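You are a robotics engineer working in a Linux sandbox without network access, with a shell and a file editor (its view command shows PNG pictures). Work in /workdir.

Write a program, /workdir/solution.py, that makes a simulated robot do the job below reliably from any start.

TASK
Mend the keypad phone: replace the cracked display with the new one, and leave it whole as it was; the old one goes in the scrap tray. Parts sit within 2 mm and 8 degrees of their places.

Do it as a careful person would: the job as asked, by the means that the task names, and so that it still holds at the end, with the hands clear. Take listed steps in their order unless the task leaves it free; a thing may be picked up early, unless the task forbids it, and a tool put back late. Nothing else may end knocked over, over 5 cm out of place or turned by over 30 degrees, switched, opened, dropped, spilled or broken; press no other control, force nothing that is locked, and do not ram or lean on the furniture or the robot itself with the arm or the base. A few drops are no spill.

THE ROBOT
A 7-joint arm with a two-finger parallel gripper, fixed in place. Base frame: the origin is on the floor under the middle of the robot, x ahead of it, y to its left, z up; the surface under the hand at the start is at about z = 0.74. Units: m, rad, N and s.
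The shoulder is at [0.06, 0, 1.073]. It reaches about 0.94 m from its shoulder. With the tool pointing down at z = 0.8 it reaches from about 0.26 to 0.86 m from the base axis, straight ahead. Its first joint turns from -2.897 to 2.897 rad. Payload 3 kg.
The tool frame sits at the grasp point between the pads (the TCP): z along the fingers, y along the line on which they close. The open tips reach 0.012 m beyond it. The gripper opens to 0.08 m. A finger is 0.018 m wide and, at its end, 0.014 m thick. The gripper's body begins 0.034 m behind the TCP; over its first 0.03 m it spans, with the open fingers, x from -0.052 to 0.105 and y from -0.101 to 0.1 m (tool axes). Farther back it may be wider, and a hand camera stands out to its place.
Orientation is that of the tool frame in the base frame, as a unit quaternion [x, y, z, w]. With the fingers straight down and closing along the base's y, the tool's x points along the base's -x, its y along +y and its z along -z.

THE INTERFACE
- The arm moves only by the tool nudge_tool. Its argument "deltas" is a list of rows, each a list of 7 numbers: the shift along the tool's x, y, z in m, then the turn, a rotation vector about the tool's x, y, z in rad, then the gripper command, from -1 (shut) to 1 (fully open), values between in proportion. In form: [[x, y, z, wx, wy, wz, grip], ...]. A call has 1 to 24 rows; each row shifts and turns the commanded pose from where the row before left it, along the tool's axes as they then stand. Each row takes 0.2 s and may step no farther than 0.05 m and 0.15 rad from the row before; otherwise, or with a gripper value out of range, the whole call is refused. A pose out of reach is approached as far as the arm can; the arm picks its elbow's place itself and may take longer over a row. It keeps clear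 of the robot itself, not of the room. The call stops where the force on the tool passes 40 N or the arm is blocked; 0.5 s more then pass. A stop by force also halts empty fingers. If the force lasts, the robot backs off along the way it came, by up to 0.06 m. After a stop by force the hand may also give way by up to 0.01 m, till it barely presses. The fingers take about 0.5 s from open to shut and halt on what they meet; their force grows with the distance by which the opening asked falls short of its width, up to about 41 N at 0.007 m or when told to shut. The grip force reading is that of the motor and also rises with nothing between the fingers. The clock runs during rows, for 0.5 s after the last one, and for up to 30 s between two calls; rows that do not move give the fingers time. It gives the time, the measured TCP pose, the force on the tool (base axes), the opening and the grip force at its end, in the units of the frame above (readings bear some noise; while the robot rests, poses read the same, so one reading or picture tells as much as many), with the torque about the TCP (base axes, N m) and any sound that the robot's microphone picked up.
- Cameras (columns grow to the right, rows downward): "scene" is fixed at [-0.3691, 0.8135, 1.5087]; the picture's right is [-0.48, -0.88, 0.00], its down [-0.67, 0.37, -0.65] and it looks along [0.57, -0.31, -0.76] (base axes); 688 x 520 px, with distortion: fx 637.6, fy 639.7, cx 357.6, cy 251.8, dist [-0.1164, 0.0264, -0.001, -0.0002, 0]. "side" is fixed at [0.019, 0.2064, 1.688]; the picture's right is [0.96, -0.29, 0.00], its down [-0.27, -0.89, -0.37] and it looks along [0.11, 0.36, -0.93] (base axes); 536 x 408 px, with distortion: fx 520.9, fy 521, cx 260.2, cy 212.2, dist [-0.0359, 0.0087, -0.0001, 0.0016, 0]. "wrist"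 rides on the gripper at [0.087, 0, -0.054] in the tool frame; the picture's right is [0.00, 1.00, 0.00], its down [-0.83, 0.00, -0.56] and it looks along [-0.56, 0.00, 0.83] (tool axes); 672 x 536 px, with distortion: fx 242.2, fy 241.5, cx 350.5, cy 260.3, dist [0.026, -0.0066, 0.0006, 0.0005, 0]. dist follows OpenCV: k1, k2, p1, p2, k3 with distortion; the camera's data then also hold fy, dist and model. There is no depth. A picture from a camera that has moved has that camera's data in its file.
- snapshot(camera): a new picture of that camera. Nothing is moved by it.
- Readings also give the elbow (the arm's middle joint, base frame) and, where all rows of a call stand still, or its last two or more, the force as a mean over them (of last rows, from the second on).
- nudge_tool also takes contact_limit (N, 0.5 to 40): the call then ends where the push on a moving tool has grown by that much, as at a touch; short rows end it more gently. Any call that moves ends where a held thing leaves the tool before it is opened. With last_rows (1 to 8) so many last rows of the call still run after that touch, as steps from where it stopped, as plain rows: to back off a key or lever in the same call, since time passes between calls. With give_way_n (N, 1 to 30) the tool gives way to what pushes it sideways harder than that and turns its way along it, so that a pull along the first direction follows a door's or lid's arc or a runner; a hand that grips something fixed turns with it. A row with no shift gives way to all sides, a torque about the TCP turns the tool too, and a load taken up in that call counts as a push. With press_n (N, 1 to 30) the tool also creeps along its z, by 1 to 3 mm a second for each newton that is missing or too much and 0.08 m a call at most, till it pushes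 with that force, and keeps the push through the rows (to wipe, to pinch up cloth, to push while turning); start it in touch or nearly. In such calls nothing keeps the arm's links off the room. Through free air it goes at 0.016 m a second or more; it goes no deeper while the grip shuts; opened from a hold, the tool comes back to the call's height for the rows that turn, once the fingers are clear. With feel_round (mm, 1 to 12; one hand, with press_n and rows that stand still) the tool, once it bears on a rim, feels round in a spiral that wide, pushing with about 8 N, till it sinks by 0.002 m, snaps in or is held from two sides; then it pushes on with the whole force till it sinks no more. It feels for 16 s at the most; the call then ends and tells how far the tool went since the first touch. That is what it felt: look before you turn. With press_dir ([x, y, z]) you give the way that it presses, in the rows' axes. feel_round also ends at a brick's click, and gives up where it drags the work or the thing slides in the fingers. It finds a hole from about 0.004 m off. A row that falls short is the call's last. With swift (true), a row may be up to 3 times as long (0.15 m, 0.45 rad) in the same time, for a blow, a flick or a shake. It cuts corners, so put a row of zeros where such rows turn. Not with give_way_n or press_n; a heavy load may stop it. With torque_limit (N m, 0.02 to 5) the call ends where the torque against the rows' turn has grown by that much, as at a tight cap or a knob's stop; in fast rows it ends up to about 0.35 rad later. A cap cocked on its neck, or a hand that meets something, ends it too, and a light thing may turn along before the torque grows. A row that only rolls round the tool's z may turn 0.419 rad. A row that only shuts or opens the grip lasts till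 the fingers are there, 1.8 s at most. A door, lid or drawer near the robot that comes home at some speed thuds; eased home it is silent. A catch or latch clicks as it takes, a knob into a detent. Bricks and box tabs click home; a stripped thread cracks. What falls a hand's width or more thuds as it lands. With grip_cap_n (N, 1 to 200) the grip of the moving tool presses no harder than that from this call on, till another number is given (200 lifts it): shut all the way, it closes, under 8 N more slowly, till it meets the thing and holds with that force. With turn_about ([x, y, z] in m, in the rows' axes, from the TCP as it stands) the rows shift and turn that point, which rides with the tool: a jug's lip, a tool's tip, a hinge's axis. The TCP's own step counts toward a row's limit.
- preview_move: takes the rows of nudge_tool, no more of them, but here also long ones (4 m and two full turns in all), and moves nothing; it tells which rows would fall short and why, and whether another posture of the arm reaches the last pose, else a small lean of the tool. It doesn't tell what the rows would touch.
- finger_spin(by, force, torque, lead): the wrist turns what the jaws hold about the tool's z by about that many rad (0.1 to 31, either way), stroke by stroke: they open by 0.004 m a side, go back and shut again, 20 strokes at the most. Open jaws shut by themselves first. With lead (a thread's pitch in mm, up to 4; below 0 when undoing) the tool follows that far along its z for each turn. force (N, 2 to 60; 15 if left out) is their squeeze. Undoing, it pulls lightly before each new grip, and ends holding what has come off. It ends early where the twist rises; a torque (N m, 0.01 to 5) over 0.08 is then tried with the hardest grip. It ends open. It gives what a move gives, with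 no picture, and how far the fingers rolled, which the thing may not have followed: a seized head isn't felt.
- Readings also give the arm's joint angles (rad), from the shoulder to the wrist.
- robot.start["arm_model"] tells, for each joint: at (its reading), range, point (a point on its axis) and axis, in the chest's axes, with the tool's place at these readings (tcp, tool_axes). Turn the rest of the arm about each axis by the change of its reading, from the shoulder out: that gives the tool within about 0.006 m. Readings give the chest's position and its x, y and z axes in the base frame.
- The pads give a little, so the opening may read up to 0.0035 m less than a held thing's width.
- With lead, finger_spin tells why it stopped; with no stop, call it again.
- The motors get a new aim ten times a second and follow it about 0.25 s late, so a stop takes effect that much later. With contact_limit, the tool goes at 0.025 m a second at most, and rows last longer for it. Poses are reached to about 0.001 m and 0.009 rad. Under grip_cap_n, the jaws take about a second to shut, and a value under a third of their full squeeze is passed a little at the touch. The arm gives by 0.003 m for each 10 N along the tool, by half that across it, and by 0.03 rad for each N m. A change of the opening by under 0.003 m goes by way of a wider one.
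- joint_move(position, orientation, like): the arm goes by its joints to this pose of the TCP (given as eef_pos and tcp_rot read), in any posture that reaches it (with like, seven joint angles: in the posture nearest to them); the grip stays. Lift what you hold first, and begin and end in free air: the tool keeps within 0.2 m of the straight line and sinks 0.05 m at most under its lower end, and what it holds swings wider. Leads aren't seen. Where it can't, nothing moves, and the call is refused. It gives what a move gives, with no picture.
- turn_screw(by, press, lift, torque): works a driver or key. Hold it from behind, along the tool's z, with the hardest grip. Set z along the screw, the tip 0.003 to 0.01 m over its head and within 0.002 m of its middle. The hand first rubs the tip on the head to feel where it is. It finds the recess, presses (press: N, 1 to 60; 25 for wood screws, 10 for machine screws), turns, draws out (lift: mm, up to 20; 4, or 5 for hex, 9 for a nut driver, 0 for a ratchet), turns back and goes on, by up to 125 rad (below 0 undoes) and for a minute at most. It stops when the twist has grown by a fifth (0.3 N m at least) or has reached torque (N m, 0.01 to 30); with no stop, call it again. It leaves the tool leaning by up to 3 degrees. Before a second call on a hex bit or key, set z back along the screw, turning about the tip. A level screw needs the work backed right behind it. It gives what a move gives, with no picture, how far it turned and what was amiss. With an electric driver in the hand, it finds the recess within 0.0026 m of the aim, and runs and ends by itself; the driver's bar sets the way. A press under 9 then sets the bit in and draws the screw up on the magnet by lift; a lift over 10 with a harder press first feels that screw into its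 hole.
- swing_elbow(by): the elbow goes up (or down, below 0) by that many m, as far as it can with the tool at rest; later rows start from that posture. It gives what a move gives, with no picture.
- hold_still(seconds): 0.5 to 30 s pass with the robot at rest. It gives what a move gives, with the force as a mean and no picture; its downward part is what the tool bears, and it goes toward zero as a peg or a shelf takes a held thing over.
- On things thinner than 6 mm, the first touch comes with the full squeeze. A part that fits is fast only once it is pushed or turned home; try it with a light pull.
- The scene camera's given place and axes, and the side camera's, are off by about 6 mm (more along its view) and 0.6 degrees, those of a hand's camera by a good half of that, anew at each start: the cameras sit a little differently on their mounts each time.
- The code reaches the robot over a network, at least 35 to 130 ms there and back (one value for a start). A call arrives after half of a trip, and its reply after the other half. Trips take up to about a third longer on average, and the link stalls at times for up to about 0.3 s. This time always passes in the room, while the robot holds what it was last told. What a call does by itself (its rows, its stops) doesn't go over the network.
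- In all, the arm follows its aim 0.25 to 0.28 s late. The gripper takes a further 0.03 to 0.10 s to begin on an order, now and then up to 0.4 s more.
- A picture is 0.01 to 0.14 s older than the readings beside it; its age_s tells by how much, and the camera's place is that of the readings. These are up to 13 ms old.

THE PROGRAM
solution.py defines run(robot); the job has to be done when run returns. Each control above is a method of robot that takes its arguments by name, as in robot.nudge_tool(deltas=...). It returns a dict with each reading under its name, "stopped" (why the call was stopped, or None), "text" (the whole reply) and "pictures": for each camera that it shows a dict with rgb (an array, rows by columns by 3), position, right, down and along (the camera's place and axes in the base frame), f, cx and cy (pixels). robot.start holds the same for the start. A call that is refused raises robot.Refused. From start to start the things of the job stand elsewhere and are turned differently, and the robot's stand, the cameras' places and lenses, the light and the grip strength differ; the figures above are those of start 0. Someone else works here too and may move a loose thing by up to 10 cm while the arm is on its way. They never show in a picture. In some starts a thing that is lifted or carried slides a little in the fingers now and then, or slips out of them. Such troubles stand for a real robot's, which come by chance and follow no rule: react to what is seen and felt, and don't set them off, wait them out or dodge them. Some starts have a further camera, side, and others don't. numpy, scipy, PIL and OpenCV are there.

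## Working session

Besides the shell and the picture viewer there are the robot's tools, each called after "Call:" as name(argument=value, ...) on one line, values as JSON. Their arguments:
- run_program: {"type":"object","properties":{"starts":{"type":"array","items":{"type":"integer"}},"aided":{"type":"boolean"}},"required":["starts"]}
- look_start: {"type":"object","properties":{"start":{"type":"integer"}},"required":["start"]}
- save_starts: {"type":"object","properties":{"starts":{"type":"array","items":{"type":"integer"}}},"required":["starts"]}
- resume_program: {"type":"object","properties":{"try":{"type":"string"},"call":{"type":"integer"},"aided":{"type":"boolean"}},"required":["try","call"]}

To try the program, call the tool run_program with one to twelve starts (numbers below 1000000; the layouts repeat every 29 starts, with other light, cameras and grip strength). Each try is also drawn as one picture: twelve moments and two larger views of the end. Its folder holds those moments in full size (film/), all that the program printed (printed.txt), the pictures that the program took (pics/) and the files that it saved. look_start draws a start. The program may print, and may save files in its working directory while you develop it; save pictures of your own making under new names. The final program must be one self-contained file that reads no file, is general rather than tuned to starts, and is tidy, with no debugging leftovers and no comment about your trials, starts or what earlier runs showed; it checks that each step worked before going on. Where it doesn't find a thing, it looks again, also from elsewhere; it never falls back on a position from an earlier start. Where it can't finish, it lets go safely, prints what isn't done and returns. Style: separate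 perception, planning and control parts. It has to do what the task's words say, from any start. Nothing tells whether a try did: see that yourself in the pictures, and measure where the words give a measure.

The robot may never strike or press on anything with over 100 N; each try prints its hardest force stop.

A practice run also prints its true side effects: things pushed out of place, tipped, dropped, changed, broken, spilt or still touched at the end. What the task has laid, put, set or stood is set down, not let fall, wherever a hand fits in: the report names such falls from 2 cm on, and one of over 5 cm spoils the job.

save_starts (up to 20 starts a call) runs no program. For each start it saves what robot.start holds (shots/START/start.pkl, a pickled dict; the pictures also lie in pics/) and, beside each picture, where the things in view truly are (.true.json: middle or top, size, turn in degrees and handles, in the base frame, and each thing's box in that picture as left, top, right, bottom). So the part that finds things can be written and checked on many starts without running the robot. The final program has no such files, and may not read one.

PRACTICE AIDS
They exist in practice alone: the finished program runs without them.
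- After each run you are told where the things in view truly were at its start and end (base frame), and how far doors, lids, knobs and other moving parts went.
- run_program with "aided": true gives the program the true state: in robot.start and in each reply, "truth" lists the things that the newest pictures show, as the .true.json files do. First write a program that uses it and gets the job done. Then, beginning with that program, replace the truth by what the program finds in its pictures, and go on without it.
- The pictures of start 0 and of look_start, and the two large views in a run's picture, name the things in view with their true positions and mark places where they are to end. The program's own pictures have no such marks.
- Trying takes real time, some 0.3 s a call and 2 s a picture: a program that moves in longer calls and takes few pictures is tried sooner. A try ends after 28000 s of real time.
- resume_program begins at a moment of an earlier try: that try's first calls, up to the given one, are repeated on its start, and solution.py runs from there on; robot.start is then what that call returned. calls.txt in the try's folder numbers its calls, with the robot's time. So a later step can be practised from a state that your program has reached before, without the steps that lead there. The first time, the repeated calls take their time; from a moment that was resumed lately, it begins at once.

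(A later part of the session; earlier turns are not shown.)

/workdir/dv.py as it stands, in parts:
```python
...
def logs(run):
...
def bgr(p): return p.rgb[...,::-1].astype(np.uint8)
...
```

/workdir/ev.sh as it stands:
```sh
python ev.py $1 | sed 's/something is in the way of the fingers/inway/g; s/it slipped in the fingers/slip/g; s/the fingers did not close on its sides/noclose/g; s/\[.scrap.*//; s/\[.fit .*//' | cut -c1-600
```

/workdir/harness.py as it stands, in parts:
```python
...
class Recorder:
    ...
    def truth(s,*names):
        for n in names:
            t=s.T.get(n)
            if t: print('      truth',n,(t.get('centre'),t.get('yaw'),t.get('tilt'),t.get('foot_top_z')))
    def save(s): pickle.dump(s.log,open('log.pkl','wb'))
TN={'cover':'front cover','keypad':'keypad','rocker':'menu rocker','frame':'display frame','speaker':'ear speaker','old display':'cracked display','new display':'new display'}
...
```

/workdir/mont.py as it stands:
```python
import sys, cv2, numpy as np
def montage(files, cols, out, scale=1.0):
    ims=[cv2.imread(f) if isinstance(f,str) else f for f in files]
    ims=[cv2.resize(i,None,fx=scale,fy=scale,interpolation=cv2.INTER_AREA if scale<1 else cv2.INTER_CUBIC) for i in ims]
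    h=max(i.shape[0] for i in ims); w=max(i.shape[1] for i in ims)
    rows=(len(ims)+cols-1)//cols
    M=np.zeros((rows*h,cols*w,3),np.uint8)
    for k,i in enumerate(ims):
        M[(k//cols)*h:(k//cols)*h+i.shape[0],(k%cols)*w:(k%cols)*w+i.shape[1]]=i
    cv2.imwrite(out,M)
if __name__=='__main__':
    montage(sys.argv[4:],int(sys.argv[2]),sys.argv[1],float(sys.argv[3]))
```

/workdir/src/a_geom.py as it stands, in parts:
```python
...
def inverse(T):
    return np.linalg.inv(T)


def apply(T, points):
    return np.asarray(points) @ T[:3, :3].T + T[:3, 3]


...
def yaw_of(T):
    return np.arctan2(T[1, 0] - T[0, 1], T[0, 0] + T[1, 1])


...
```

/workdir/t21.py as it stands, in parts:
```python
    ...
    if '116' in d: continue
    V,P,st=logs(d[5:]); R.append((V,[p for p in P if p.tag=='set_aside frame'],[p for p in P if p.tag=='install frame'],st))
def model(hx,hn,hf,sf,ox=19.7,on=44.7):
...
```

```bash
cd /workdir && ls runs | tail -14; d=$(ls -d runs/037*start44); grep -n -A60 "install new display" $d/dev.txt | cut -c1-220 | head -120; cat dv.py
```

```text
036_start43
036_start54
037_start31
037_start37
037_start42
037_start44
037_start45
037_start47
037_start49
037_start50
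037_start51
037_start52
037_start53
037_start55
86:== install new display #223 t=423.4 pic 50
87-   locate display vs guess [-0.38  0.05  0.1   0.75 -0.22  0.19] m 1.00 s 1.00 [663.52 416.59 757.   -28.04   0.19] crack 1.6
88-      truth new display ([0.664, 0.417, 0.755], -28.0, 0, [0.753, 0.757])
89-   grasp #236 miss [-0.22  0.24  0.05  0.06 -0.1   0.11] [663.4 416.9 767. ] F [-0.1, -0.06, -0.05] op 0.0352 17.9   t 446.8
90-   held display vs prior [-0.08  0.46  0.04 -0.01 -0.12 -0.04] m 0.89 op 0.0352 room 0.52
91:   DROP install new display #240 [52.79 -8.22 15.65]
92-The new display: it slipped in the fingers; trying again.
93-== recover new display #240 t=455.7 pic 53
94:== install new display #245 t=462.0 pic 53
95-   locate display vs guess [  0.16  -4.27  -2.79 -13.21  19.33  -0.7 ] m 0.15 s 1.00 [523.78 487.85 770.91  -7.96  23.41] crack 2.5
96-      truth new display ([0.535, 0.48, 0.742], 1.0, 0, [0.74, 0.744])
97-   candidates display [(0.87, [535, 480, 744], 1, 0), (0.47, [473, 525, 769], -3, 5)]
98-   locate display vs guess [-0.01 -0.21 -0.36 -0.27 -0.37  0.01] m 0.92 s 1.00 [535.05 479.73 744.06   0.74   0.3 ] crack 1.8
99-      truth new display ([0.535, 0.48, 0.742], 1.0, 0, [0.74, 0.744])
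100-The new display: something is in the way of the fingers; trying again.
101-== recover new display #256 t=486.3 pic 57
102:== install new display #258 t=489.4 pic 57
103-   locate display vs guess [0.13 0.08 0.27 0.04 0.02 0.03] m 0.92 s 1.00 [535.18 479.8  744.33   0.77   0.27] crack 1.6
104-      truth new display ([0.535, 0.48, 0.742], 1.0, 0, [0.74, 0.744])
105-The new display: something is in the way of the fingers; trying again.
106-== recover new display #265 t=502.9 pic 59
107:== install new display #267 t=506.0 pic 59
108-   locate display vs guess [ 0.03  0.16 -0.36  0.1   0.01 -0.03] m 0.92 s 1.00 [535.2  479.95 743.97   0.74   0.19] crack 2.0
109-      truth new display ([0.535, 0.48, 0.742], 1.0, 0, [0.74, 0.744])
110-The new display: something is in the way of the fingers; trying again.
111-== recover new display #274 t=519.7 pic 61
112:== install new display #276 t=522.8 pic 61
113-   locate display vs guess [-0.13  0.08 -0.12  0.25  0.06  0.02] m 0.92 s 1.00 [535.08 480.02 743.85   0.76   0.19] crack 1.8
114-      truth new display ([0.535, 0.48, 0.742], 1.0, 0, [0.74, 0.744])
115-   grip 0.042 part [535.34 458.42 739.85   0.     0.     0.73] tool [535.07 479.92 753.8    0.     0.   -89.27]
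116-   grasp #294 miss [ 0.57 -0.41 -0.3  -0.12  0.11 -0.07] [534.5 479.5 754.1] F [-0.05, 0.21, 0.12] op 0.0411 18.6   t 553.6
117-   lay [275.87 479.98 753.29  -0.11   0.11   0.34] miss [-1.1   1.73 -0.4   0.11  0.11 -0.27] #301
118:== install new display #301 t=568.0 pic 63
119-   locate display vs guess [-0.32 -0.23 -0.14 -0.23  0.11 -0.16] m 0.93 s 1.00 [275.44 501.26 757.23   0.18   0.25] crack 1.6
120-      truth new display ([0.276, 0.501, 0.755], 0.0, 0, [0.753, 0.757])
121-   grasp #312 miss [ 0.45 -0.06  0.15 -0.16 -0.    0.  ] [275.5 500.9 766.9] F [-0.05, -0.16, -0.09] op 0.035 18.2   t 589.0
122-   held display vs prior [-0.11 -0.16  0.03 -0.22 -0.04  0.08] m 0.98 op 0.035 room 0.43
123-   held display vs prior [-0.   -0.06  0.03 -0.1   0.02 -0.03] m 0.89 op 0.035 room 0.39
124-      slide [ 0.05  0.54  1.17 -2.1   1.92 -0.12] F [-0.62 -2.35  2.54]
125-      slide [ 0.5   0.29  0.16 -0.24  0.06  0.04] F [-2.48 -3.35  2.11]
126-      slide [ 0.4   0.33 -0.04 -0.08  0.06  0.04] F [-1.36 -2.21  5.82]
127-   tuck 1 True #326
128:== install new display #329 t=618.4 pic 67
129-   locate display vs phone [ 0.47 -0.17  0.64 -0.44  0.14 -0.01] m 0.95 s 1.00  crack 1.8
130-      truth new display ([0.47, 0.521, 0.772], 0.0, 0, [0.77, 0.774])
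131-== install frame #333 t=623.7 pic 69
132-   locate frame vs guess [ 0.53  0.01  0.43 -0.61 -0.17  1.35] m 0.88 s 1.00 [315.12 387.87 750.09   1.28   0.84] 
133-      truth display frame ([0.315, 0.386, 0.748], -179.0, 0, [0.745, 0.75])
134-   grasp #347 miss [ 1.16 -0.32 -0.15 -0.    0.    0.02] [315.4 389.1 758.9] F [0.06, -0.06, -0.06] op 0.0387 18.9   t 648.8
135-   held frame vs prior [-0.12  0.28 -0.01 -0.05  0.15  0.03] m 0.86 op 0.0387 room 1.65
136-   held frame vs prior [ 0.05 -0.09 -0.    0.29 -0.01  0.09] m 0.69 op 0.0387 room 1.63
137-      slide [-0.49 -0.14  1.26 -1.94  2.    0.09] F [0.02 0.44 1.62]
138-      slide [-0.82 -0.16  0.78  0.    0.05  0.1 ] F [0.64 2.98 2.65]
139-      slide [ 0.02  0.22  0.19  0.33 -0.11  0.1 ] F [-1.99 -0.57 12.11]
140-      slide [-0.07 -0.18  0.29  0.33 -0.11 -0.06] F [0.26 2.9  3.25]
141-      slide [ 0.47  0.66 -0.    0.49 -0.27 -0.06] F [-2.48 -1.72 11.65]
142-   tuck 1 False #362
143-   held frame vs prior [-0.05  0.23 -0.   -1.09  0.05 -0.09] m 0.76 op 0.0387 room 1.51
144-      slide [ 0.03  0.13  0.77 -1.66 -1.92 -0.09] F [-0.6   2.62  1.74]
145-      slide [ 0.95 -0.14  0.72  0.13  0.02  0.17] F [-1.3   2.11  3.  ]
146-      slide [ 0.95  0.26 -0.08  0.13  0.02  0.17] F [-0.55 -0.31 11.93]
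147-      slide [-0.39  0.08  0.22  0.21 -0.22  0.17] F [0.07 2.96 1.93]
148-      slide [ 0.01  0.38 -0.08  0.21 -0.22  0.09] F [-1.7  -0.23 11.5 ]
149-   tuck -1 False #374
150-The frame: it does not go into its seat; trying again.
151-== recover frame #376 t=707.3 pic 74
152-   lay [313.08 367.7  744.95   0.04  -0.06   0.11] miss [ 0.12  1.78 -0.12  0.06 -0.04 -0.04] #382
153-== install frame #384 t=722.5 pic 74
154-   locate frame vs guess [-0.04 -0.49 -0.17 -0.38 -0.05 -0.01] m 0.91 s 1.00 [313.   387.01 749.62   0.1    0.38] 
155-      truth display frame ([0.313, 0.385, 0.748], -180.0, 0, [0.745, 0.75])
156-   grasp #396 miss [-0.53 -0.4  -0.15  0.32 -0.16 -0.09] [313.4 389.7 758.9] F [0.04, -0.11, -0.04] op 0.0392 18.5   t 744.2
157-   held frame vs prior [-0.08  0.27 -0.02 -0.28  0.07  0.08] m 0.82 op 0.0392 room 1.66
158-   held frame vs prior [-0.04 -0.02  0.01  0.    0.14  0.05] m 0.75 op 0.0392 room 1.60
159-      slide [-0.77 -0.2   1.11 -1.73  2.16 -0.05] F [0.86 2.41 1.17]
160-      slide [-0.81 -0.18  0.69 -0.03  0.29 -0.05] F [1.43 3.27 2.63]
161-      slide [-0.41 -0.04 -0.02  0.13  0.29 -0.05] F [-1.54 -0.36 11.92]
162-      slide [ 0.21 -0.41  0.38  0.29 -0.2   0.19] F [-0.11  3.35  2.05]
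163-      slide [ 0.23  0.61  0.08  0.37 -0.28  0.11] F [-1.18 -2.24 11.94]
164-   tuck 1 False #410
165-   held frame vs prior [ 0.02  0.31  0.   -0.85  0.13  0.07] m 0.69 op 0.0392 room 1.44
166-      slide [ 0.64  0.02  1.09 -1.7  -2.17 -0.  ] F [-0.49  2.34  1.77]
167-      slide [ 0.78 -0.04  0.79  0.09  0.09  0.1 ] F [-0.87  3.42  2.46]
168-      slide [ 1.02  0.12  0.29 -0.07 -0.07  0.02] F [-1.36  0.15 11.93]
169-      slide [-0.46  0.08  0.39  0.17 -0.15  0.02] F [1.06 3.41 1.83]
170-      slide [ 0.24  0.68 -0.11  0.17 -0.15  0.02] F [-2.89 -1.72 12.15]
171-   tuck -1 False #424
172-The frame: it does not go into its seat; trying again.
173-== recover frame #426 t=803.4 pic 79
174-   lay [313.78 368.4  745.13   0.01   0.01   0.04] miss [-0.59  1.03 -0.28 -0.01 -0.01  0.03] #432
175-== install frame #434 t=818.1 pic 79
176-   locate frame vs guess [-0.05 -0.52 -0.2  -0.47  0.05 -0.18] m 0.90 s 1.00 [313.72 387.69 749.8   -0.14   0.48] 
177-      truth display frame ([0.314, 0.386, 0.748], 180.0, 0, [0.745, 0.75])
178-   grasp #448 miss [-0.18  0.12  0.15 -0.16  0.    0.5 ] [313.6 390.1 758.6] F [-0.28, -0.09, -0.02] op 0.0388 18.7   t 841.7
179-   held frame vs prior [-0.03  0.94  0.02  0.13 -0.73  0.18] m 0.87 op 0.0388 room 1.11
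180-   held frame vs prior [-0.03 -0.57  0.44 -0.16 -0.6  -0.07] m 0.81 op 0.0388 room 0.48
181-      slide [-0.27 -0.24  1.78 -2.05  1.84  0.03] F [1.75 1.87 1.59]
182-      slide [-0.73 -0.67  1.16 -0.02 -0.03  0.01] F [0.78 2.8  2.34]
183-      slide [ 0.29  0.25 -0.04  0.06 -0.11 -0.07] F [-0.6  -0.09 11.46]
184-      slide [ 0.    0.03  0.46 -0.02 -0.19  0.09] F [3.44 3.13 1.5 ]
185-      slide [ 0.1   0.73 -0.04 -0.02 -0.19  0.09] F [-1.22 -2.51 11.72]
186-   tuck 1 False #464
187-   held frame vs prior [ 0.04  0.17  0.01 -0.81 -0.05  0.02] m 0.76 op 0.0388 room 0.34
188-      slide [ 0.44  0.12  0.76 -2.05 -1.94  0.11] F [-0.82  2.22  2.18]
from harness import *
from mont import montage
import re
def logs(run):
    d=f'/workdir/runs/{run}'; s=int(d.split('start')[1])
    L=pickle.load(open(d+'/log.pkl','rb')); st=pickle.load(open(d+'/state.pkl','rb'))
    S=pickle.load(open(f'/workdir/shots/{s%29}/start.pkl','rb'))
    V=Vision(S); V.mount.given=st['given']; V.mount.pose=st['mount'].copy(); V.shapes['keypad']=st['shapes']['keypad']
    P=[]
    for l in L:
        l['pic']['rgb']=cv2.imdecode(l['pic']['rgb'],-1); p=V.picture(l['cam'],l['pic'],l['state']); p.tag=l['tag']; p.n=l['n']; p.truth=l['truth']; P.append(p)
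    return V,P,st
def draw(pic,bodies,scale=4,pad=15,size=None):
    U=[b.outline(pic) for b in bodies]; uv=np.vstack([u[1] for u in U])
    if not len(uv): return np.zeros((10,10,3),np.uint8)
    lo=np.maximum(uv.min(0)-pad,0).astype(int); hi=(uv.max(0)+pad).astype(int)
    im=pic.rgb[lo[1]:hi[1],lo[0]:hi[0],::-1].astype(np.uint8)
    if size: scale=size/max(im.shape[:2])
    im=cv2.resize(im,None,fx=scale,fy=scale,interpolation=cv2.INTER_CUBIC)
    for b,(pts,uv,n,rows) in zip(bodies,U):
        if not len(rows): continue
        o,s=find_edges(pic,uv,n,b.edges[rows,6:],2)
        for p,oo,ss in zip(uv,o,s):
            q=((p-lo+0.5)*scale-0.5)*16
            cv2.circle(im,(int(q[0]),int(q[1])),20,(0,255,0) if abs(oo)<0.8 and ss>2.9 else (255,0,255),-1,cv2.LINE_AA,4)
    return im
def bgr(p): return p.rgb[...,::-1].astype(np.uint8)
def tune(name,sets,reach=2.5):
    for si,E in enumerate(EDGES[name]):
        b=Body(E,np.eye(4),np.zeros(6)); rec=[]
        for T,pics in sets:
            b.pose=T
            for p in pics:
                pts,uv,n,rows=b.outline(p)
                if not len(rows): continue
                o,s=find_edges(p,uv,n,E[rows,6:],reach)
                out=np.c_[E[rows,4:6],np.zeros(len(rows))]
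                jd=np.sum((p.project(apply(T,pts+out*MM))-uv)*n,1); jz=np.sum((p.project(apply(T,pts+[0,0,MM]))-uv)*n,1)
                front=(pts[:,2]!=E[rows,2])
                rec.append(np.c_[E[rows,4:6],o,s,jd,jz,front])
        rec=np.vstack(rec)
        sides=dict(N=(0,1),S=(0,-1),E=(1,0),W=(-1,0)) if np.all(np.abs(E[:,4]*E[:,5])<1e-9) else dict(O=None)
        for k,nv in sides.items():
            r=rec if nv is None else rec[(rec[:,0]==nv[0])&(rec[:,1]==nv[1])]
            if not len(r): continue
            A=np.c_[r[:,4],r[:,5]*(1-r[:,6]),r[:,5]*r[:,6]]; x=np.zeros(3); w0=np.clip((r[:,3]-2)/6,0,1)
            for sc in (2,1,.6,.4,.4,.4):
                w=w0/(1+((r[:,2]-A@x)/sc)**2)**2; x=np.linalg.solve(A.T@(A*w[:,None])+np.eye(3)*1,A.T@(w*r[:,2]))
            e=np.abs(r[:,2]-A@x); f=r[:,6]>0; g=(e<.5)&(w0>.15)
            print(name,si,k,'d,top,foot',x,'n back/front',(~f).sum(),f.sum(),'inl %.2f %.2f'%(g[~f].sum()/max(1,(~f).sum()),g[f].sum()/max(1,f.sum())),'str %.0f %.0f'%(np.median(r[~f,3]) if (~f).any() else 0,np.median(r[f,3]) if f.any() else 0))
```

View /workdir/v/drops.png

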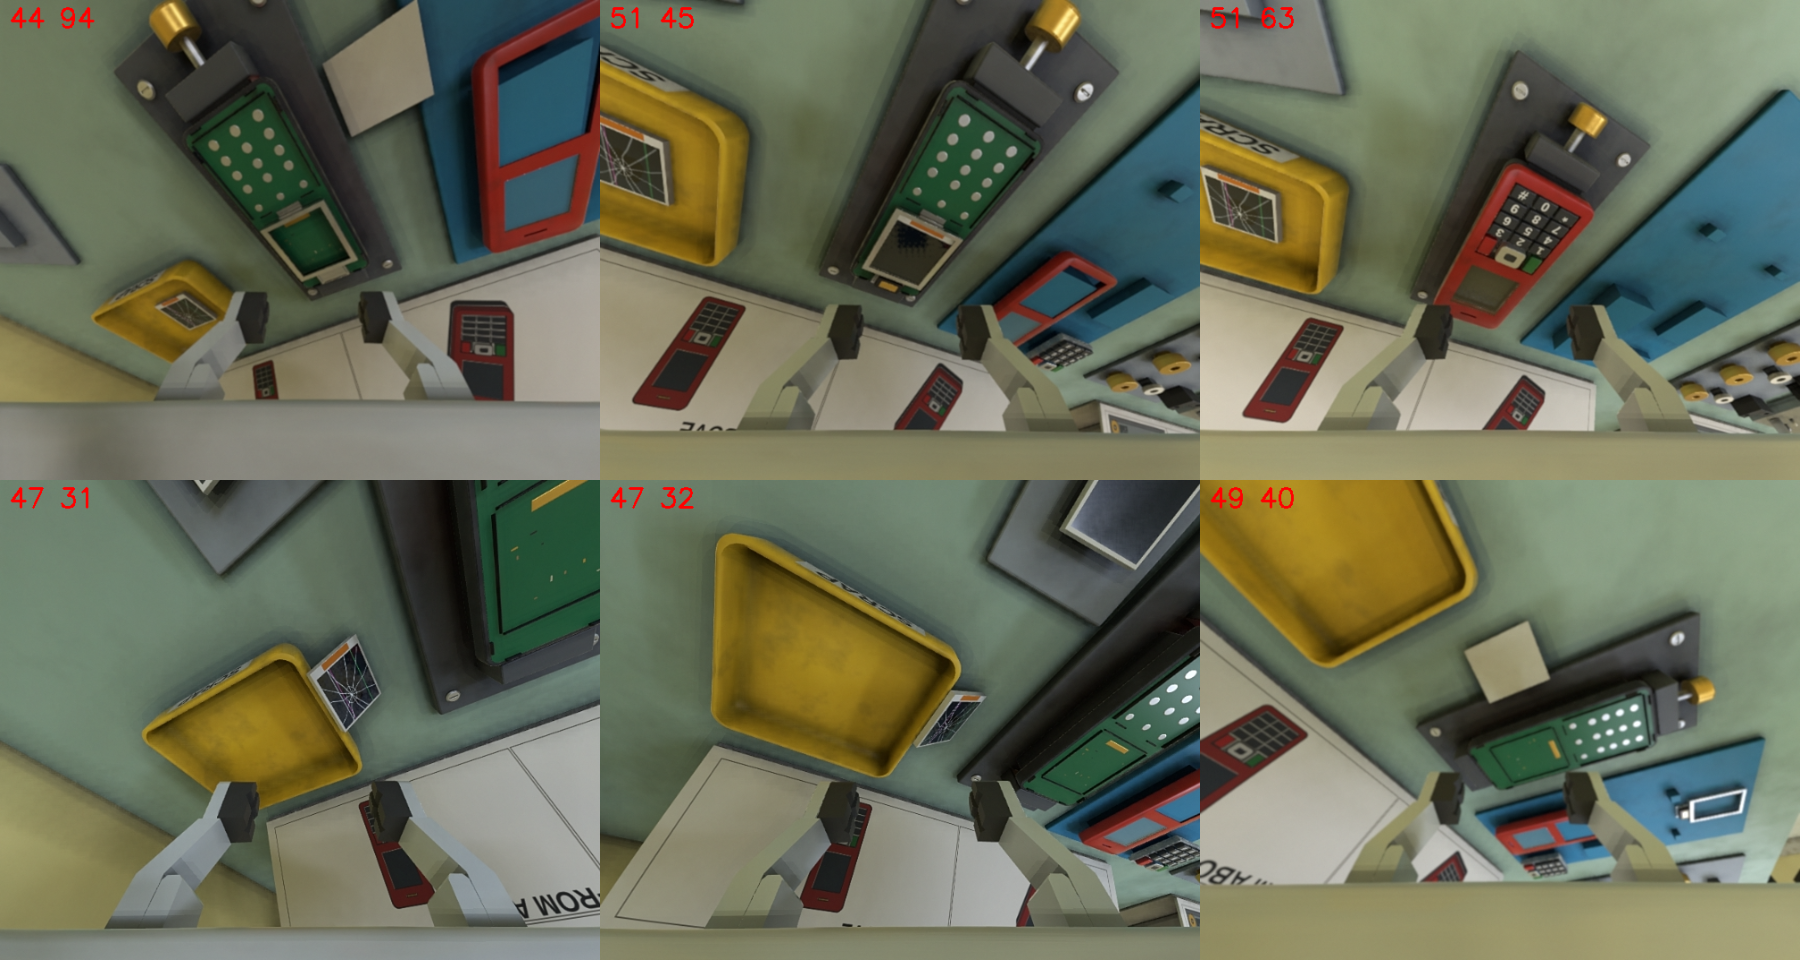

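```bash
cd /workdir && d=$(ls -d runs/037*start44); sed -n '188,400p' $d/dev.txt | grep -v slide | cut -c1-200
```

```text
   tuck -1 False #483
The frame: it does not go into its seat; trying again.
== recover frame #485 t=908.5 pic 84
   lay [313.56 367.69 763.53  -0.26   0.16   0.13] miss [ -0.21   1.7  -18.54  -0.16   0.27  -0.05] #490
== install frame #492 t=919.5 pic 84
   locate frame vs guess [-3.08  7.56 -0.52 -3.05 -0.03 -0.86] m 0.36 s 1.00 [310.38 395.28 767.7   -0.73   3.05] 
      truth display frame ([0.313, 0.408, 0.748], 180.0, 0, [0.745, 0.75])
   candidates frame [(1.0, [313, 414, 749], 180, 1), (0.68, [315, 404, 758], 1, 6), (0.65, [315, 397, 770], 90, 2), (0.53, [319, 417, 744], 178, 3)]
   locate frame vs guess [ 0.15  0.36  0.08 -1.39 -0.56 -0.22] m 0.98 s 1.00 [313.17 413.47 749.56 179.46   1.12] 
      truth display frame ([0.313, 0.408, 0.748], 180.0, 0, [0.745, 0.75])
The frame: something is in the way of the fingers; trying again.
== recover frame #503 t=944.0 pic 88
== install frame #505 t=946.7 pic 88
   locate frame vs guess [ 0.04  0.06 -0.05  0.21  0.   -0.03] m 0.99 s 1.00 [313.13 413.43 749.49 179.43   0.96] 
      truth display frame ([0.313, 0.408, 0.748], 180.0, 0, [0.745, 0.75])
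   grip 0.0027 part [313.37 433.2  744.85   0.     0.   179.62] tool [313.37 433.05 759.4    0.     0.    89.62]
   grasp #518 miss [ 0.33 -0.25 -0.7   0.11 -0.23 -0.15] [313.7 433.3 760.1] F [-0.26, -0.2, 2.54] op 0.0016 21.2   t 972.9
   lay [314.86 368.31 744.65   0.23  -0.11   0.23] miss [ 0.    0.44  0.2  -0.23 -0.11 -0.16] #526
== install frame #526 t=992.4 pic 90
   locate frame vs guess [-0.34  2.38  0.01 -0.8   0.07  0.08] m 1.00 s 1.00 [314.44 390.53 749.5    0.31   0.8 ] 
      truth display frame ([0.314, 0.396, 0.748], 0.0, 0, [0.745, 0.75])
   grasp #538 miss [ 0.7  -0.15 -0.35 -0.    0.   -0.21] [314.6 392.  759.1] F [0.17, 0.02, 0.04] op 0.0389 19.1   t 1015.2
   held frame vs prior [-0.19  0.81  0.01 -0.09  0.8  -0.09] m 0.89 op 0.0389 room 1.61
   held frame vs prior [ 0.03 -0.03  0.   -0.05 -0.03  0.02] m 0.84 op 0.0389 room 1.61
      #549 11 {'press_n': 2.5} [469.8 520.4 783.7] F [3.67, 6.35, 2.55] op 0.0389 18.9  snap t 1034.9
   tuck 1 True #550
== install frame #553 t=1042.6 pic 94
   locate frame vs phone [-0.08 -0.15  0.21 -0.9   0.12 -0.04] m 1.00 s 1.00  
      truth display frame ([0.47, 0.525, 0.773], 0.0, 0, [0.77, 0.775])
== install_rider speaker #557 t=1047.9 pic 96
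   locate speaker vs guess [-2.45 -0.22  0.75  0.76  0.06 -0.02] m 1.00 s 1.00 [272.41 425.56 757.24   0.06   1.36] 
      truth ear speaker ([0.273, 0.426, 0.755], -180.0, 0, [0.753, 0.757])
   grasp #574 miss [ 0.11  0.3   0.2  -0.08 -0.08  0.15] [272.1 431.5 766.6] F [-0.03, 0.01, -0.16] op 0.0153 7.8   t 1075.5
   held speaker vs prior [-0.06 -0.06  0.    0.35 -0.09  0.04] m 1.00 op 0.0153 room 1.40
   lay [468.95 500.4  770.98   0.11  -0.17  -0.12] miss [-0.8   0.84 -1.24  0.17 -0.11  0.14] #582
== install_rider speaker #582 t=1089.3 pic 99
   locate speaker vs phone [-0.66  1.29  0.85  1.5  -0.18  0.06] m 1.00 s 1.00  
      truth ear speaker ([0.469, 0.55, 0.775], -180.0, 0, [0.773, 0.777])
   rub #594
   locate speaker vs phone [-0.02  0.28  0.09  1.76 -0.12 -0.29] m 1.00 s 1.00  
      truth ear speaker ([0.47, 0.549, 0.774], 180.0, 0, [0.772, 0.776])
== install keypad #598 t=1117.9 pic 103
   locate keypad vs guess [-0.63 -0.19  0.06  0.05  0.01 -0.76] m 0.98 s 1.00 [273.7  574.45 761.33  -0.88   0.45] 
      truth keypad ([0.274, 0.576, 0.757], -1.0, 0, [0.753, 0.761])
   locate rocker vs guess [-0.33 -0.02 -0.21  1.73 -0.01  0.16] m 1.00 s 1.00 [273.63 591.44 762.72  -0.71   2.02] 
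      truth menu rocker ([0.274, 0.592, 0.76], -1.0, 0, [0.758, 0.763])
   grasp #617 miss [ 0.39  0.01 -0.15  0.16 -0.   -0.17] [273.7 575.3 768.2] F [-0.39, 0.01, 0.02] op 0.0389 19.2   t 1146.9
   held keypad vs prior [-0.12  0.19  0.03  0.1   0.14  0.04] m 0.85 op 0.0389 room 1.11
   DROP install keypad #621 [-53.19   1.69  15.73]
The keypad: it slipped in the fingers; trying again.
== recover keypad #621 t=1156.2 pic 106
== install keypad #626 t=1162.2 pic 106
   locate keypad vs guess [ -1.73  -3.49  -4.17  -3.2  -13.82   0.87] m 0.30 s 1.00 [412.95 496.99 773.87   0.75  14.18] 
      truth keypad ([0.405, 0.508, 0.749], -1.0, 9, [0.74, 0.758])
   candidates keypad [(0.92, [405, 506, 753], 0, 9), (0.49, [405, 494, 754], 180, 8)]
   locate keypad vs guess [-0.02  0.13  0.   -0.17 -0.04  0.01] m 0.91 s 1.00 [404.94 506.53 753.11  -0.4    8.85] 
      truth keypad ([0.405, 0.508, 0.749], -1.0, 9, [0.74, 0.758])
   locate rocker vs guess [ 0.38  0.29 -0.15  1.15  0.06 -0.27] m 1.00 s 1.00 [405.51 523.92 752.83  -0.74   8.26] 
      truth menu rocker ([0.405, 0.524, 0.75], -2.0, 9, [0.746, 0.754])
   grip 0.04 part [403.94 534.35 742.2   -5.25   7.13  -0.4 ] tool [405.79 508.35 759.74  -5.25   7.13  -0.4 ]
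The keypad: something is in the way of the fingers; trying again.
== recover keypad #637 t=1190.2 pic 110
== install keypad #639 t=1193.1 pic 110
   locate keypad vs guess [-0.07 -0.44  0.75 -0.44  0.14 -0.09] m 0.92 s 1.00 [404.99 506.23 753.9   -0.47   9.23] 
      truth keypad ([0.405, 0.508, 0.749], -1.0, 9, [0.74, 0.758])
   locate rocker vs guess [ 0.3  -0.03  0.08  0.94 -0.03 -0.54] m 1.00 s 1.00 [405.51 523.34 753.76  -1.07   8.65] 
      truth menu rocker ([0.405, 0.524, 0.75], -2.0, 9, [0.746, 0.754])
   grip 0.04 part [403.98 533.96 742.78  -5.69   7.27  -0.46] tool [405.85 508.09 760.52  -5.69   7.27  -0.46]
The keypad: something is in the way of the fingers; trying again.
== recover keypad #646 t=1206.2 pic 112
== install keypad #648 t=1209.1 pic 112
   locate keypad vs guess [ 0.29  0.44 -0.65  0.31 -0.03  0.65] m 0.94 s 1.00 [405.2  506.55 753.17   0.16   9.02] 
      truth keypad ([0.405, 0.508, 0.749], 0.0, 9, [0.74, 0.758])
   locate rocker vs guess [ 0.38  0.4  -0.19  2.05 -0.06 -0.54] m 1.00 s 1.00 [405.59 523.98 752.83  -0.51   7.91] 
      truth menu rocker ([0.405, 0.524, 0.75], -1.0, 9, [0.746, 0.754])
   grip 0.048799999999999996 part [403.89 534.35 742.24  -5.34   7.27   0.16] tool [404.33 508.26 758.67  -4.2    4.16  90.43]
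   grasp #662 miss [ 0.68 -0.23 -0.05  0.16 -0.02  0.04] [405.  508.5 758.7] F [0.01, -0.01, 0.07] op 0.0481 18.2   t 1233.5
   lay [276.4  587.76 753.42   0.21  -0.04   0.24] miss [ 1.95 16.57 -0.22  0.23  0.04 -0.15] #670
== install keypad #670 t=1254.6 pic 114
   locate keypad vs guess [-0.19 -0.13 -0.12  0.22 -0.5  -0.32] m 0.97 s 1.00 [276.25 558.9  761.45  -0.07   0.55] 
      truth keypad ([0.276, 0.56, 0.757], 0.0, 0, [0.753, 0.761])
   locate rocker vs guess [ 0.31 -0.25 -0.21  2.21  0.35  0.03] m 1.00 s 1.00 [276.59 575.6  762.84  -0.04   2.44] 
      truth menu rocker ([0.277, 0.576, 0.76], 0.0, 0, [0.758, 0.763])
   grasp #686 miss [ 0.39 -0.25  0.05  0.32  0.   -0.15] [276.5 559.8 768. ] F [0.05, 0.07, 0.13] op 0.0393 18.4   t 1283.2
   held keypad vs prior [-0.1   0.16  0.04  0.23  0.28 -0.  ] m 0.85 op 0.0393 room 0.83
   held keypad vs prior [ 0.01 -0.04  0.04  0.   -0.04 -0.01] m 0.89 op 0.0393 room 0.81
   tuck 1 True #702
== install keypad #705 t=1313.5 pic 118
   locate keypad vs phone [ 0.38 -0.38  0.17  0.24 -0.17  0.01] m 0.96 s 1.00  
      truth keypad ([0.47, 0.472, 0.774], 0.0, 0, [0.77, 0.778])
== install_rider rocker #709 t=1318.8 pic 120
   locate rocker vs phone [ 0.7  -0.47 -0.25  2.64 -0.06  0.06] m 1.00 s 1.00  
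      truth menu rocker ([0.471, 0.487, 0.777], 0.0, 0, [0.775, 0.78])
== make_fast frame #713 t=1325.4 pic 122
== install cover #713 t=1325.4 pic 122
   locate cover vs guess [-2.47 -1.01 -0.32 -0.02 -0.3  -2.4 ] m 0.96 s 1.00 [346.4  538.69 760.48  -2.33   0.1 ] 
      truth front cover ([0.346, 0.539, 0.757], -2.0, 0, [0.753, 0.761])
   grasp #728 miss [ 0.68 -0.12 -0.25 -0.   -0.16  0.11] [346.5 538.  767. ] F [-0.21, -0.01, -0.09] op 0.049 31.3   t 1350.4
   held cover vs prior [-0.14  0.27  0.02  0.06 -0.13  0.09] m 0.93 op 0.049 room 1.72
   held cover vs prior [-0.02  0.   -0.07 -0.02  0.12  0.05] m 0.93 op 0.049 room 1.85
      #740 9 {'press_n': 2.5} [470.2 499.1 784. ] F [3.51, 6.55, 1.47] op 0.049 31.1  snap t 1369.9
   tuck 1 True #741
== install cover #744 t=1377.5 pic 126
   locate cover vs phone [-0.01  0.14 -0.06  0.28  0.03 -0.11] m 0.94 s 0.99  
      truth front cover ([0.47, 0.5, 0.774], 0.0, 0, [0.77, 0.778])
== make_fast cover #748 t=1382.8 pic 128
== install_rider rocker #748 t=1382.8 pic 128
   locate rocker vs phone [ 0.64 -0.59 -0.07  2.28  0.1  -0.06] m 1.00 s 1.00  
      truth menu rocker ([0.471, 0.487, 0.777], 0.0, 0, [0.775, 0.78])
MENDED
calls 754 pics 130 sim 1392.7 real 1798
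```

```bash
cd /workdir && sh ev.sh 037; cat ev.py | head -30
```

```text
037_start31 |sc POP |sc |sk |sk |sf POP |sf |sod |sod |ind |ind |if SNAP |if |is |ik |ik |ir |mf |ic SNAP |ic |mc |ir MENDED
037_start37 |sc POP |sc |sk DROP [slip] |rk |sk G [slip] |rk |sk |sf POP |sf |sod |sod |ind |ind |if SNAP |if |is |ik DROP [slip] |rk |ik G |ik |ik |ir |mf |ic SNAP |ic |mc |ir RUB MENDED
037_start42 |sc POP |sc |sk DROP [slip] |rk |sk |sk |sf POP DROP [slip] |rf |sf G |sf |ss G [inway] |rs |ss G [inway] |rs |ss G [inway] |rs |ss G [inway] |rs |ss G [inway] |rs |ss G [noclose] |rs |ss G [inway] |rs |ss G [noclose] |rs |ss G [inway] |rs |ss G [inway] |rs NOT DONE Stuck('the speaker cannot be brought to its place') 
037_start44 |sc POP |sc |sk |sk |sf POP DROP [slip] |rf |sf |sf |ss [inway] |rs |ss [inway] |rs |ss |ss |sod |sod |ind DROP [slip] |rnd |ind [inway] |rnd |ind [inway] |rnd |ind [inway] |rnd |ind G |ind |ind |if [it does not go into its seat] |rf |if [it does not go into its seat] |rf |if [it does not go into its seat] |rf |if [inway] |rf |if G |if SNAP |if |is |is RUB |ik DROP [slip] |rk |ik G [inway] |rk |ik G [inway] |rk |ik G |ik |ik |ir |mf |ic SNAP |ic |mc |ir MENDED
037_start45 |sc POP |sc |sk DROP [slip] |rk |sk G [inway] |rk |sk G [inway] |rk |sk G |sk |sk |sr NOT DONE Stuck('the rocker is not to be seen') 
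037_start47 |sc POP |sc |sk |sk |sf POP |sf |sod [slip] |rod |sod NOT DONE Stuck('the old display is not to be seen') 
037_start49 |sc POP |sc |sk [slip] |rk |sk G |sk |sf POP |sf |sod DROP [slip] |rod |sod NOT DONE Stuck('the old display is not to be seen') 
037_start50 |sc POP |sc |sk |sk |sf POP |sf |sod |sod |ind G |ind |ind |if DROP [slip] |rf |if |ss G [inway] |rs |ss G [inway] |rs |ss G [inway] |rs |ss G [inway] |rs |ss G [inway] |rs |ss G [inway] |rs |ss G [inway] |rs |ss G [inway] |rs |ss G [inway] |rs |ss G [inway] |rs |sc |sk |sf G |sf |ind |if SNAP |if |is G [inway] |rs |is G [inway] |rs |is G [inway] |rs |is G [inway] |rs |is G [inway] |rs |is G [inway] |rs |is G [inway] |rs |is G [inway] |rs |is G [inway] |rs |is G [inway] |rs |sc |sk |sf POP |sf |ind |if SNAP |if |is G [inway] |rs |is G [inway] |rs |is G [noclose] |rs |is G [inway] |
037_start51 |sc POP |sc |sk |sk |sf POP |sf |sod |sod |ind |ind |if SNAP |if |is |ik |ik |ir |mf |ic SNAP |ic |mc |ir MENDED
037_start52 |sc POP |sc |sk DROP [slip] |rk |sk |sk |sf POP DROP [slip] |rf |sf G |sf |ss G [inway] |rs |ss G [inway] |rs |ss [inway] |rs |ss G [noclose] |rs |ss G [noclose] |rs |ss G [inway] |rs |ss G [inway] |rs |ss G [noclose] |rs |ss G [inway] |rs |ss G [inway] |rs NOT DONE Stuck('the speaker cannot be brought to its place') 
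037_start53 |sc POP |sc |sk |sk |sf POP DROP [slip] |rf |sf G [inway] |rf |sf G [inway] |rf |sf G [inway] |rf |sf G [inway] |rf |sf G [inway] |rf |sf G [inway] |rf |sf G [inway] |rf |sf G [inway] |rf |sf G [inway] |rf NOT DONE Stuck('the frame cannot be brought to its place') 
037_start55 |sc POP |sc |sk |sk |sf POP |sf |sod |sod |ind |ind |if SNAP |if |is |ik |ik |ir |mf |ic SNAP |ic |mc |ir MENDED
import sys,glob,re
for d in sorted(glob.glob(f'runs/{sys.argv[1]}*')):
    import os
    f=d+'/dev.txt' if os.path.exists(d+'/dev.txt') else d+'/printed.txt'
    out=[]
    for l in open(f):
        if l.startswith('=='): out.append('|'+''.join(w[0] for w in l.split('#')[0].split()[1:]))
        elif l.startswith('The '): out.append('['+l.strip().split(':')[1].split(';')[0].strip()+']')
        elif 'DROP' in l: out.append('DROP')
        elif l.startswith('   rub'): out.append('RUB')
        elif l.startswith('   grip'): out.append('G')
        elif 'tuck (' in l: out.append('T' if 'True' in l else 'tuckFAIL')
        elif l.startswith('NOT') or l.startswith('MENDED') or 'Error' in l: out.append(l.strip())
        else:
            m=re.findall(r'(snap|pop|thud|click|crack\w*) t ',l)
            if m and not l.strip().startswith('grasp'): out.append(m[0].upper())
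    print(d[5:],' '.join(out))
```

```bash
cd /workdir && cat > t30.py <<'E'
from dv import *
ims=[]
for run,name,tag in (('037_start42','speaker','set_aside speaker'),('037_start50','speaker','set_aside speaker'),('037_start52','speaker','set_aside speaker'),('037_start53','frame','set_aside frame'),('037_start45','rocker','set_aside rocker'),('037_start44','speaker','set_aside speaker')):
    V,P,st=logs(run)
    idx=[i for i,p in enumerate(P) if p.tag==tag]
    i=idx[1] if name=='rocker' else idx[3] if name=='speaker' else idx[-1]
    t=[t for p in P[idx[0]:idx[-1]+1] for t in (p.truth or []) if t['name']==TN[name]]
    for q in (t[:1]+t[-1:]):
        print(run,name,apply(inverse(st['phone']),q['centre'])*1000,'yaw',q['yaw']-yaw_of(st['phone'])/DEG,'tilt',q['tilt'],q['foot_top_z'])
    im=bgr(P[i]).copy(); cv2.putText(im,f'{run[-2:]} {i}',(10,30),0,1,(0,0,255),2); ims.append(im)
cv2.imwrite('v/drops2.png',np.vstack([np.hstack(ims[:3]),np.hstack(ims[3:])]))
E
python t30.py
```

```text
037_start42 speaker [ -58.97 -117.54  -25.85] yaw -72.98672722275015 tilt 90 [0.74, 0.749]
037_start42 speaker [ -58.97 -117.54  -25.85] yaw -72.98672722275015 tilt 90 [0.74, 0.749]
037_start50 speaker [-63.32  44.44 -27.95] yaw -25.95031078307495 tilt 180 [0.74, 0.744]
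037_start50 speaker [-63.32  44.44 -27.95] yaw -25.95031078307495 tilt 180 [0.74, 0.744]
037_start52 speaker [-11.05  82.39 -17.85] yaw -8.026755269768111 tilt 90 [0.748, 0.757]
037_start52 speaker [-11.05  82.39 -17.85] yaw -8.026755269768111 tilt 90 [0.748, 0.757]
037_start53 frame [-0.16 25.19  3.25] yaw 0.012694430669033653 tilt 0 [0.77, 0.775]
037_start53 frame [-68.15 -33.83 -25.75] yaw -1.9873055693309662 tilt 9 [0.739, 0.75]
037_start45 rocker [-88.89 -11.58 -18.75] yaw 106.03610835812185 tilt 90 [0.745, 0.757]
037_start45 rocker [-88.89 -11.58 -18.75] yaw 106.03610835812185 tilt 90 [0.745, 0.757]
037_start44 speaker [-154.92 -138.5   -20.85] yaw -180.01974973101628 tilt 0 [0.747, 0.751]
037_start44 speaker [-194.9   -74.49  -14.85] yaw 179.98025026898372 tilt 0 [0.753, 0.757]
```

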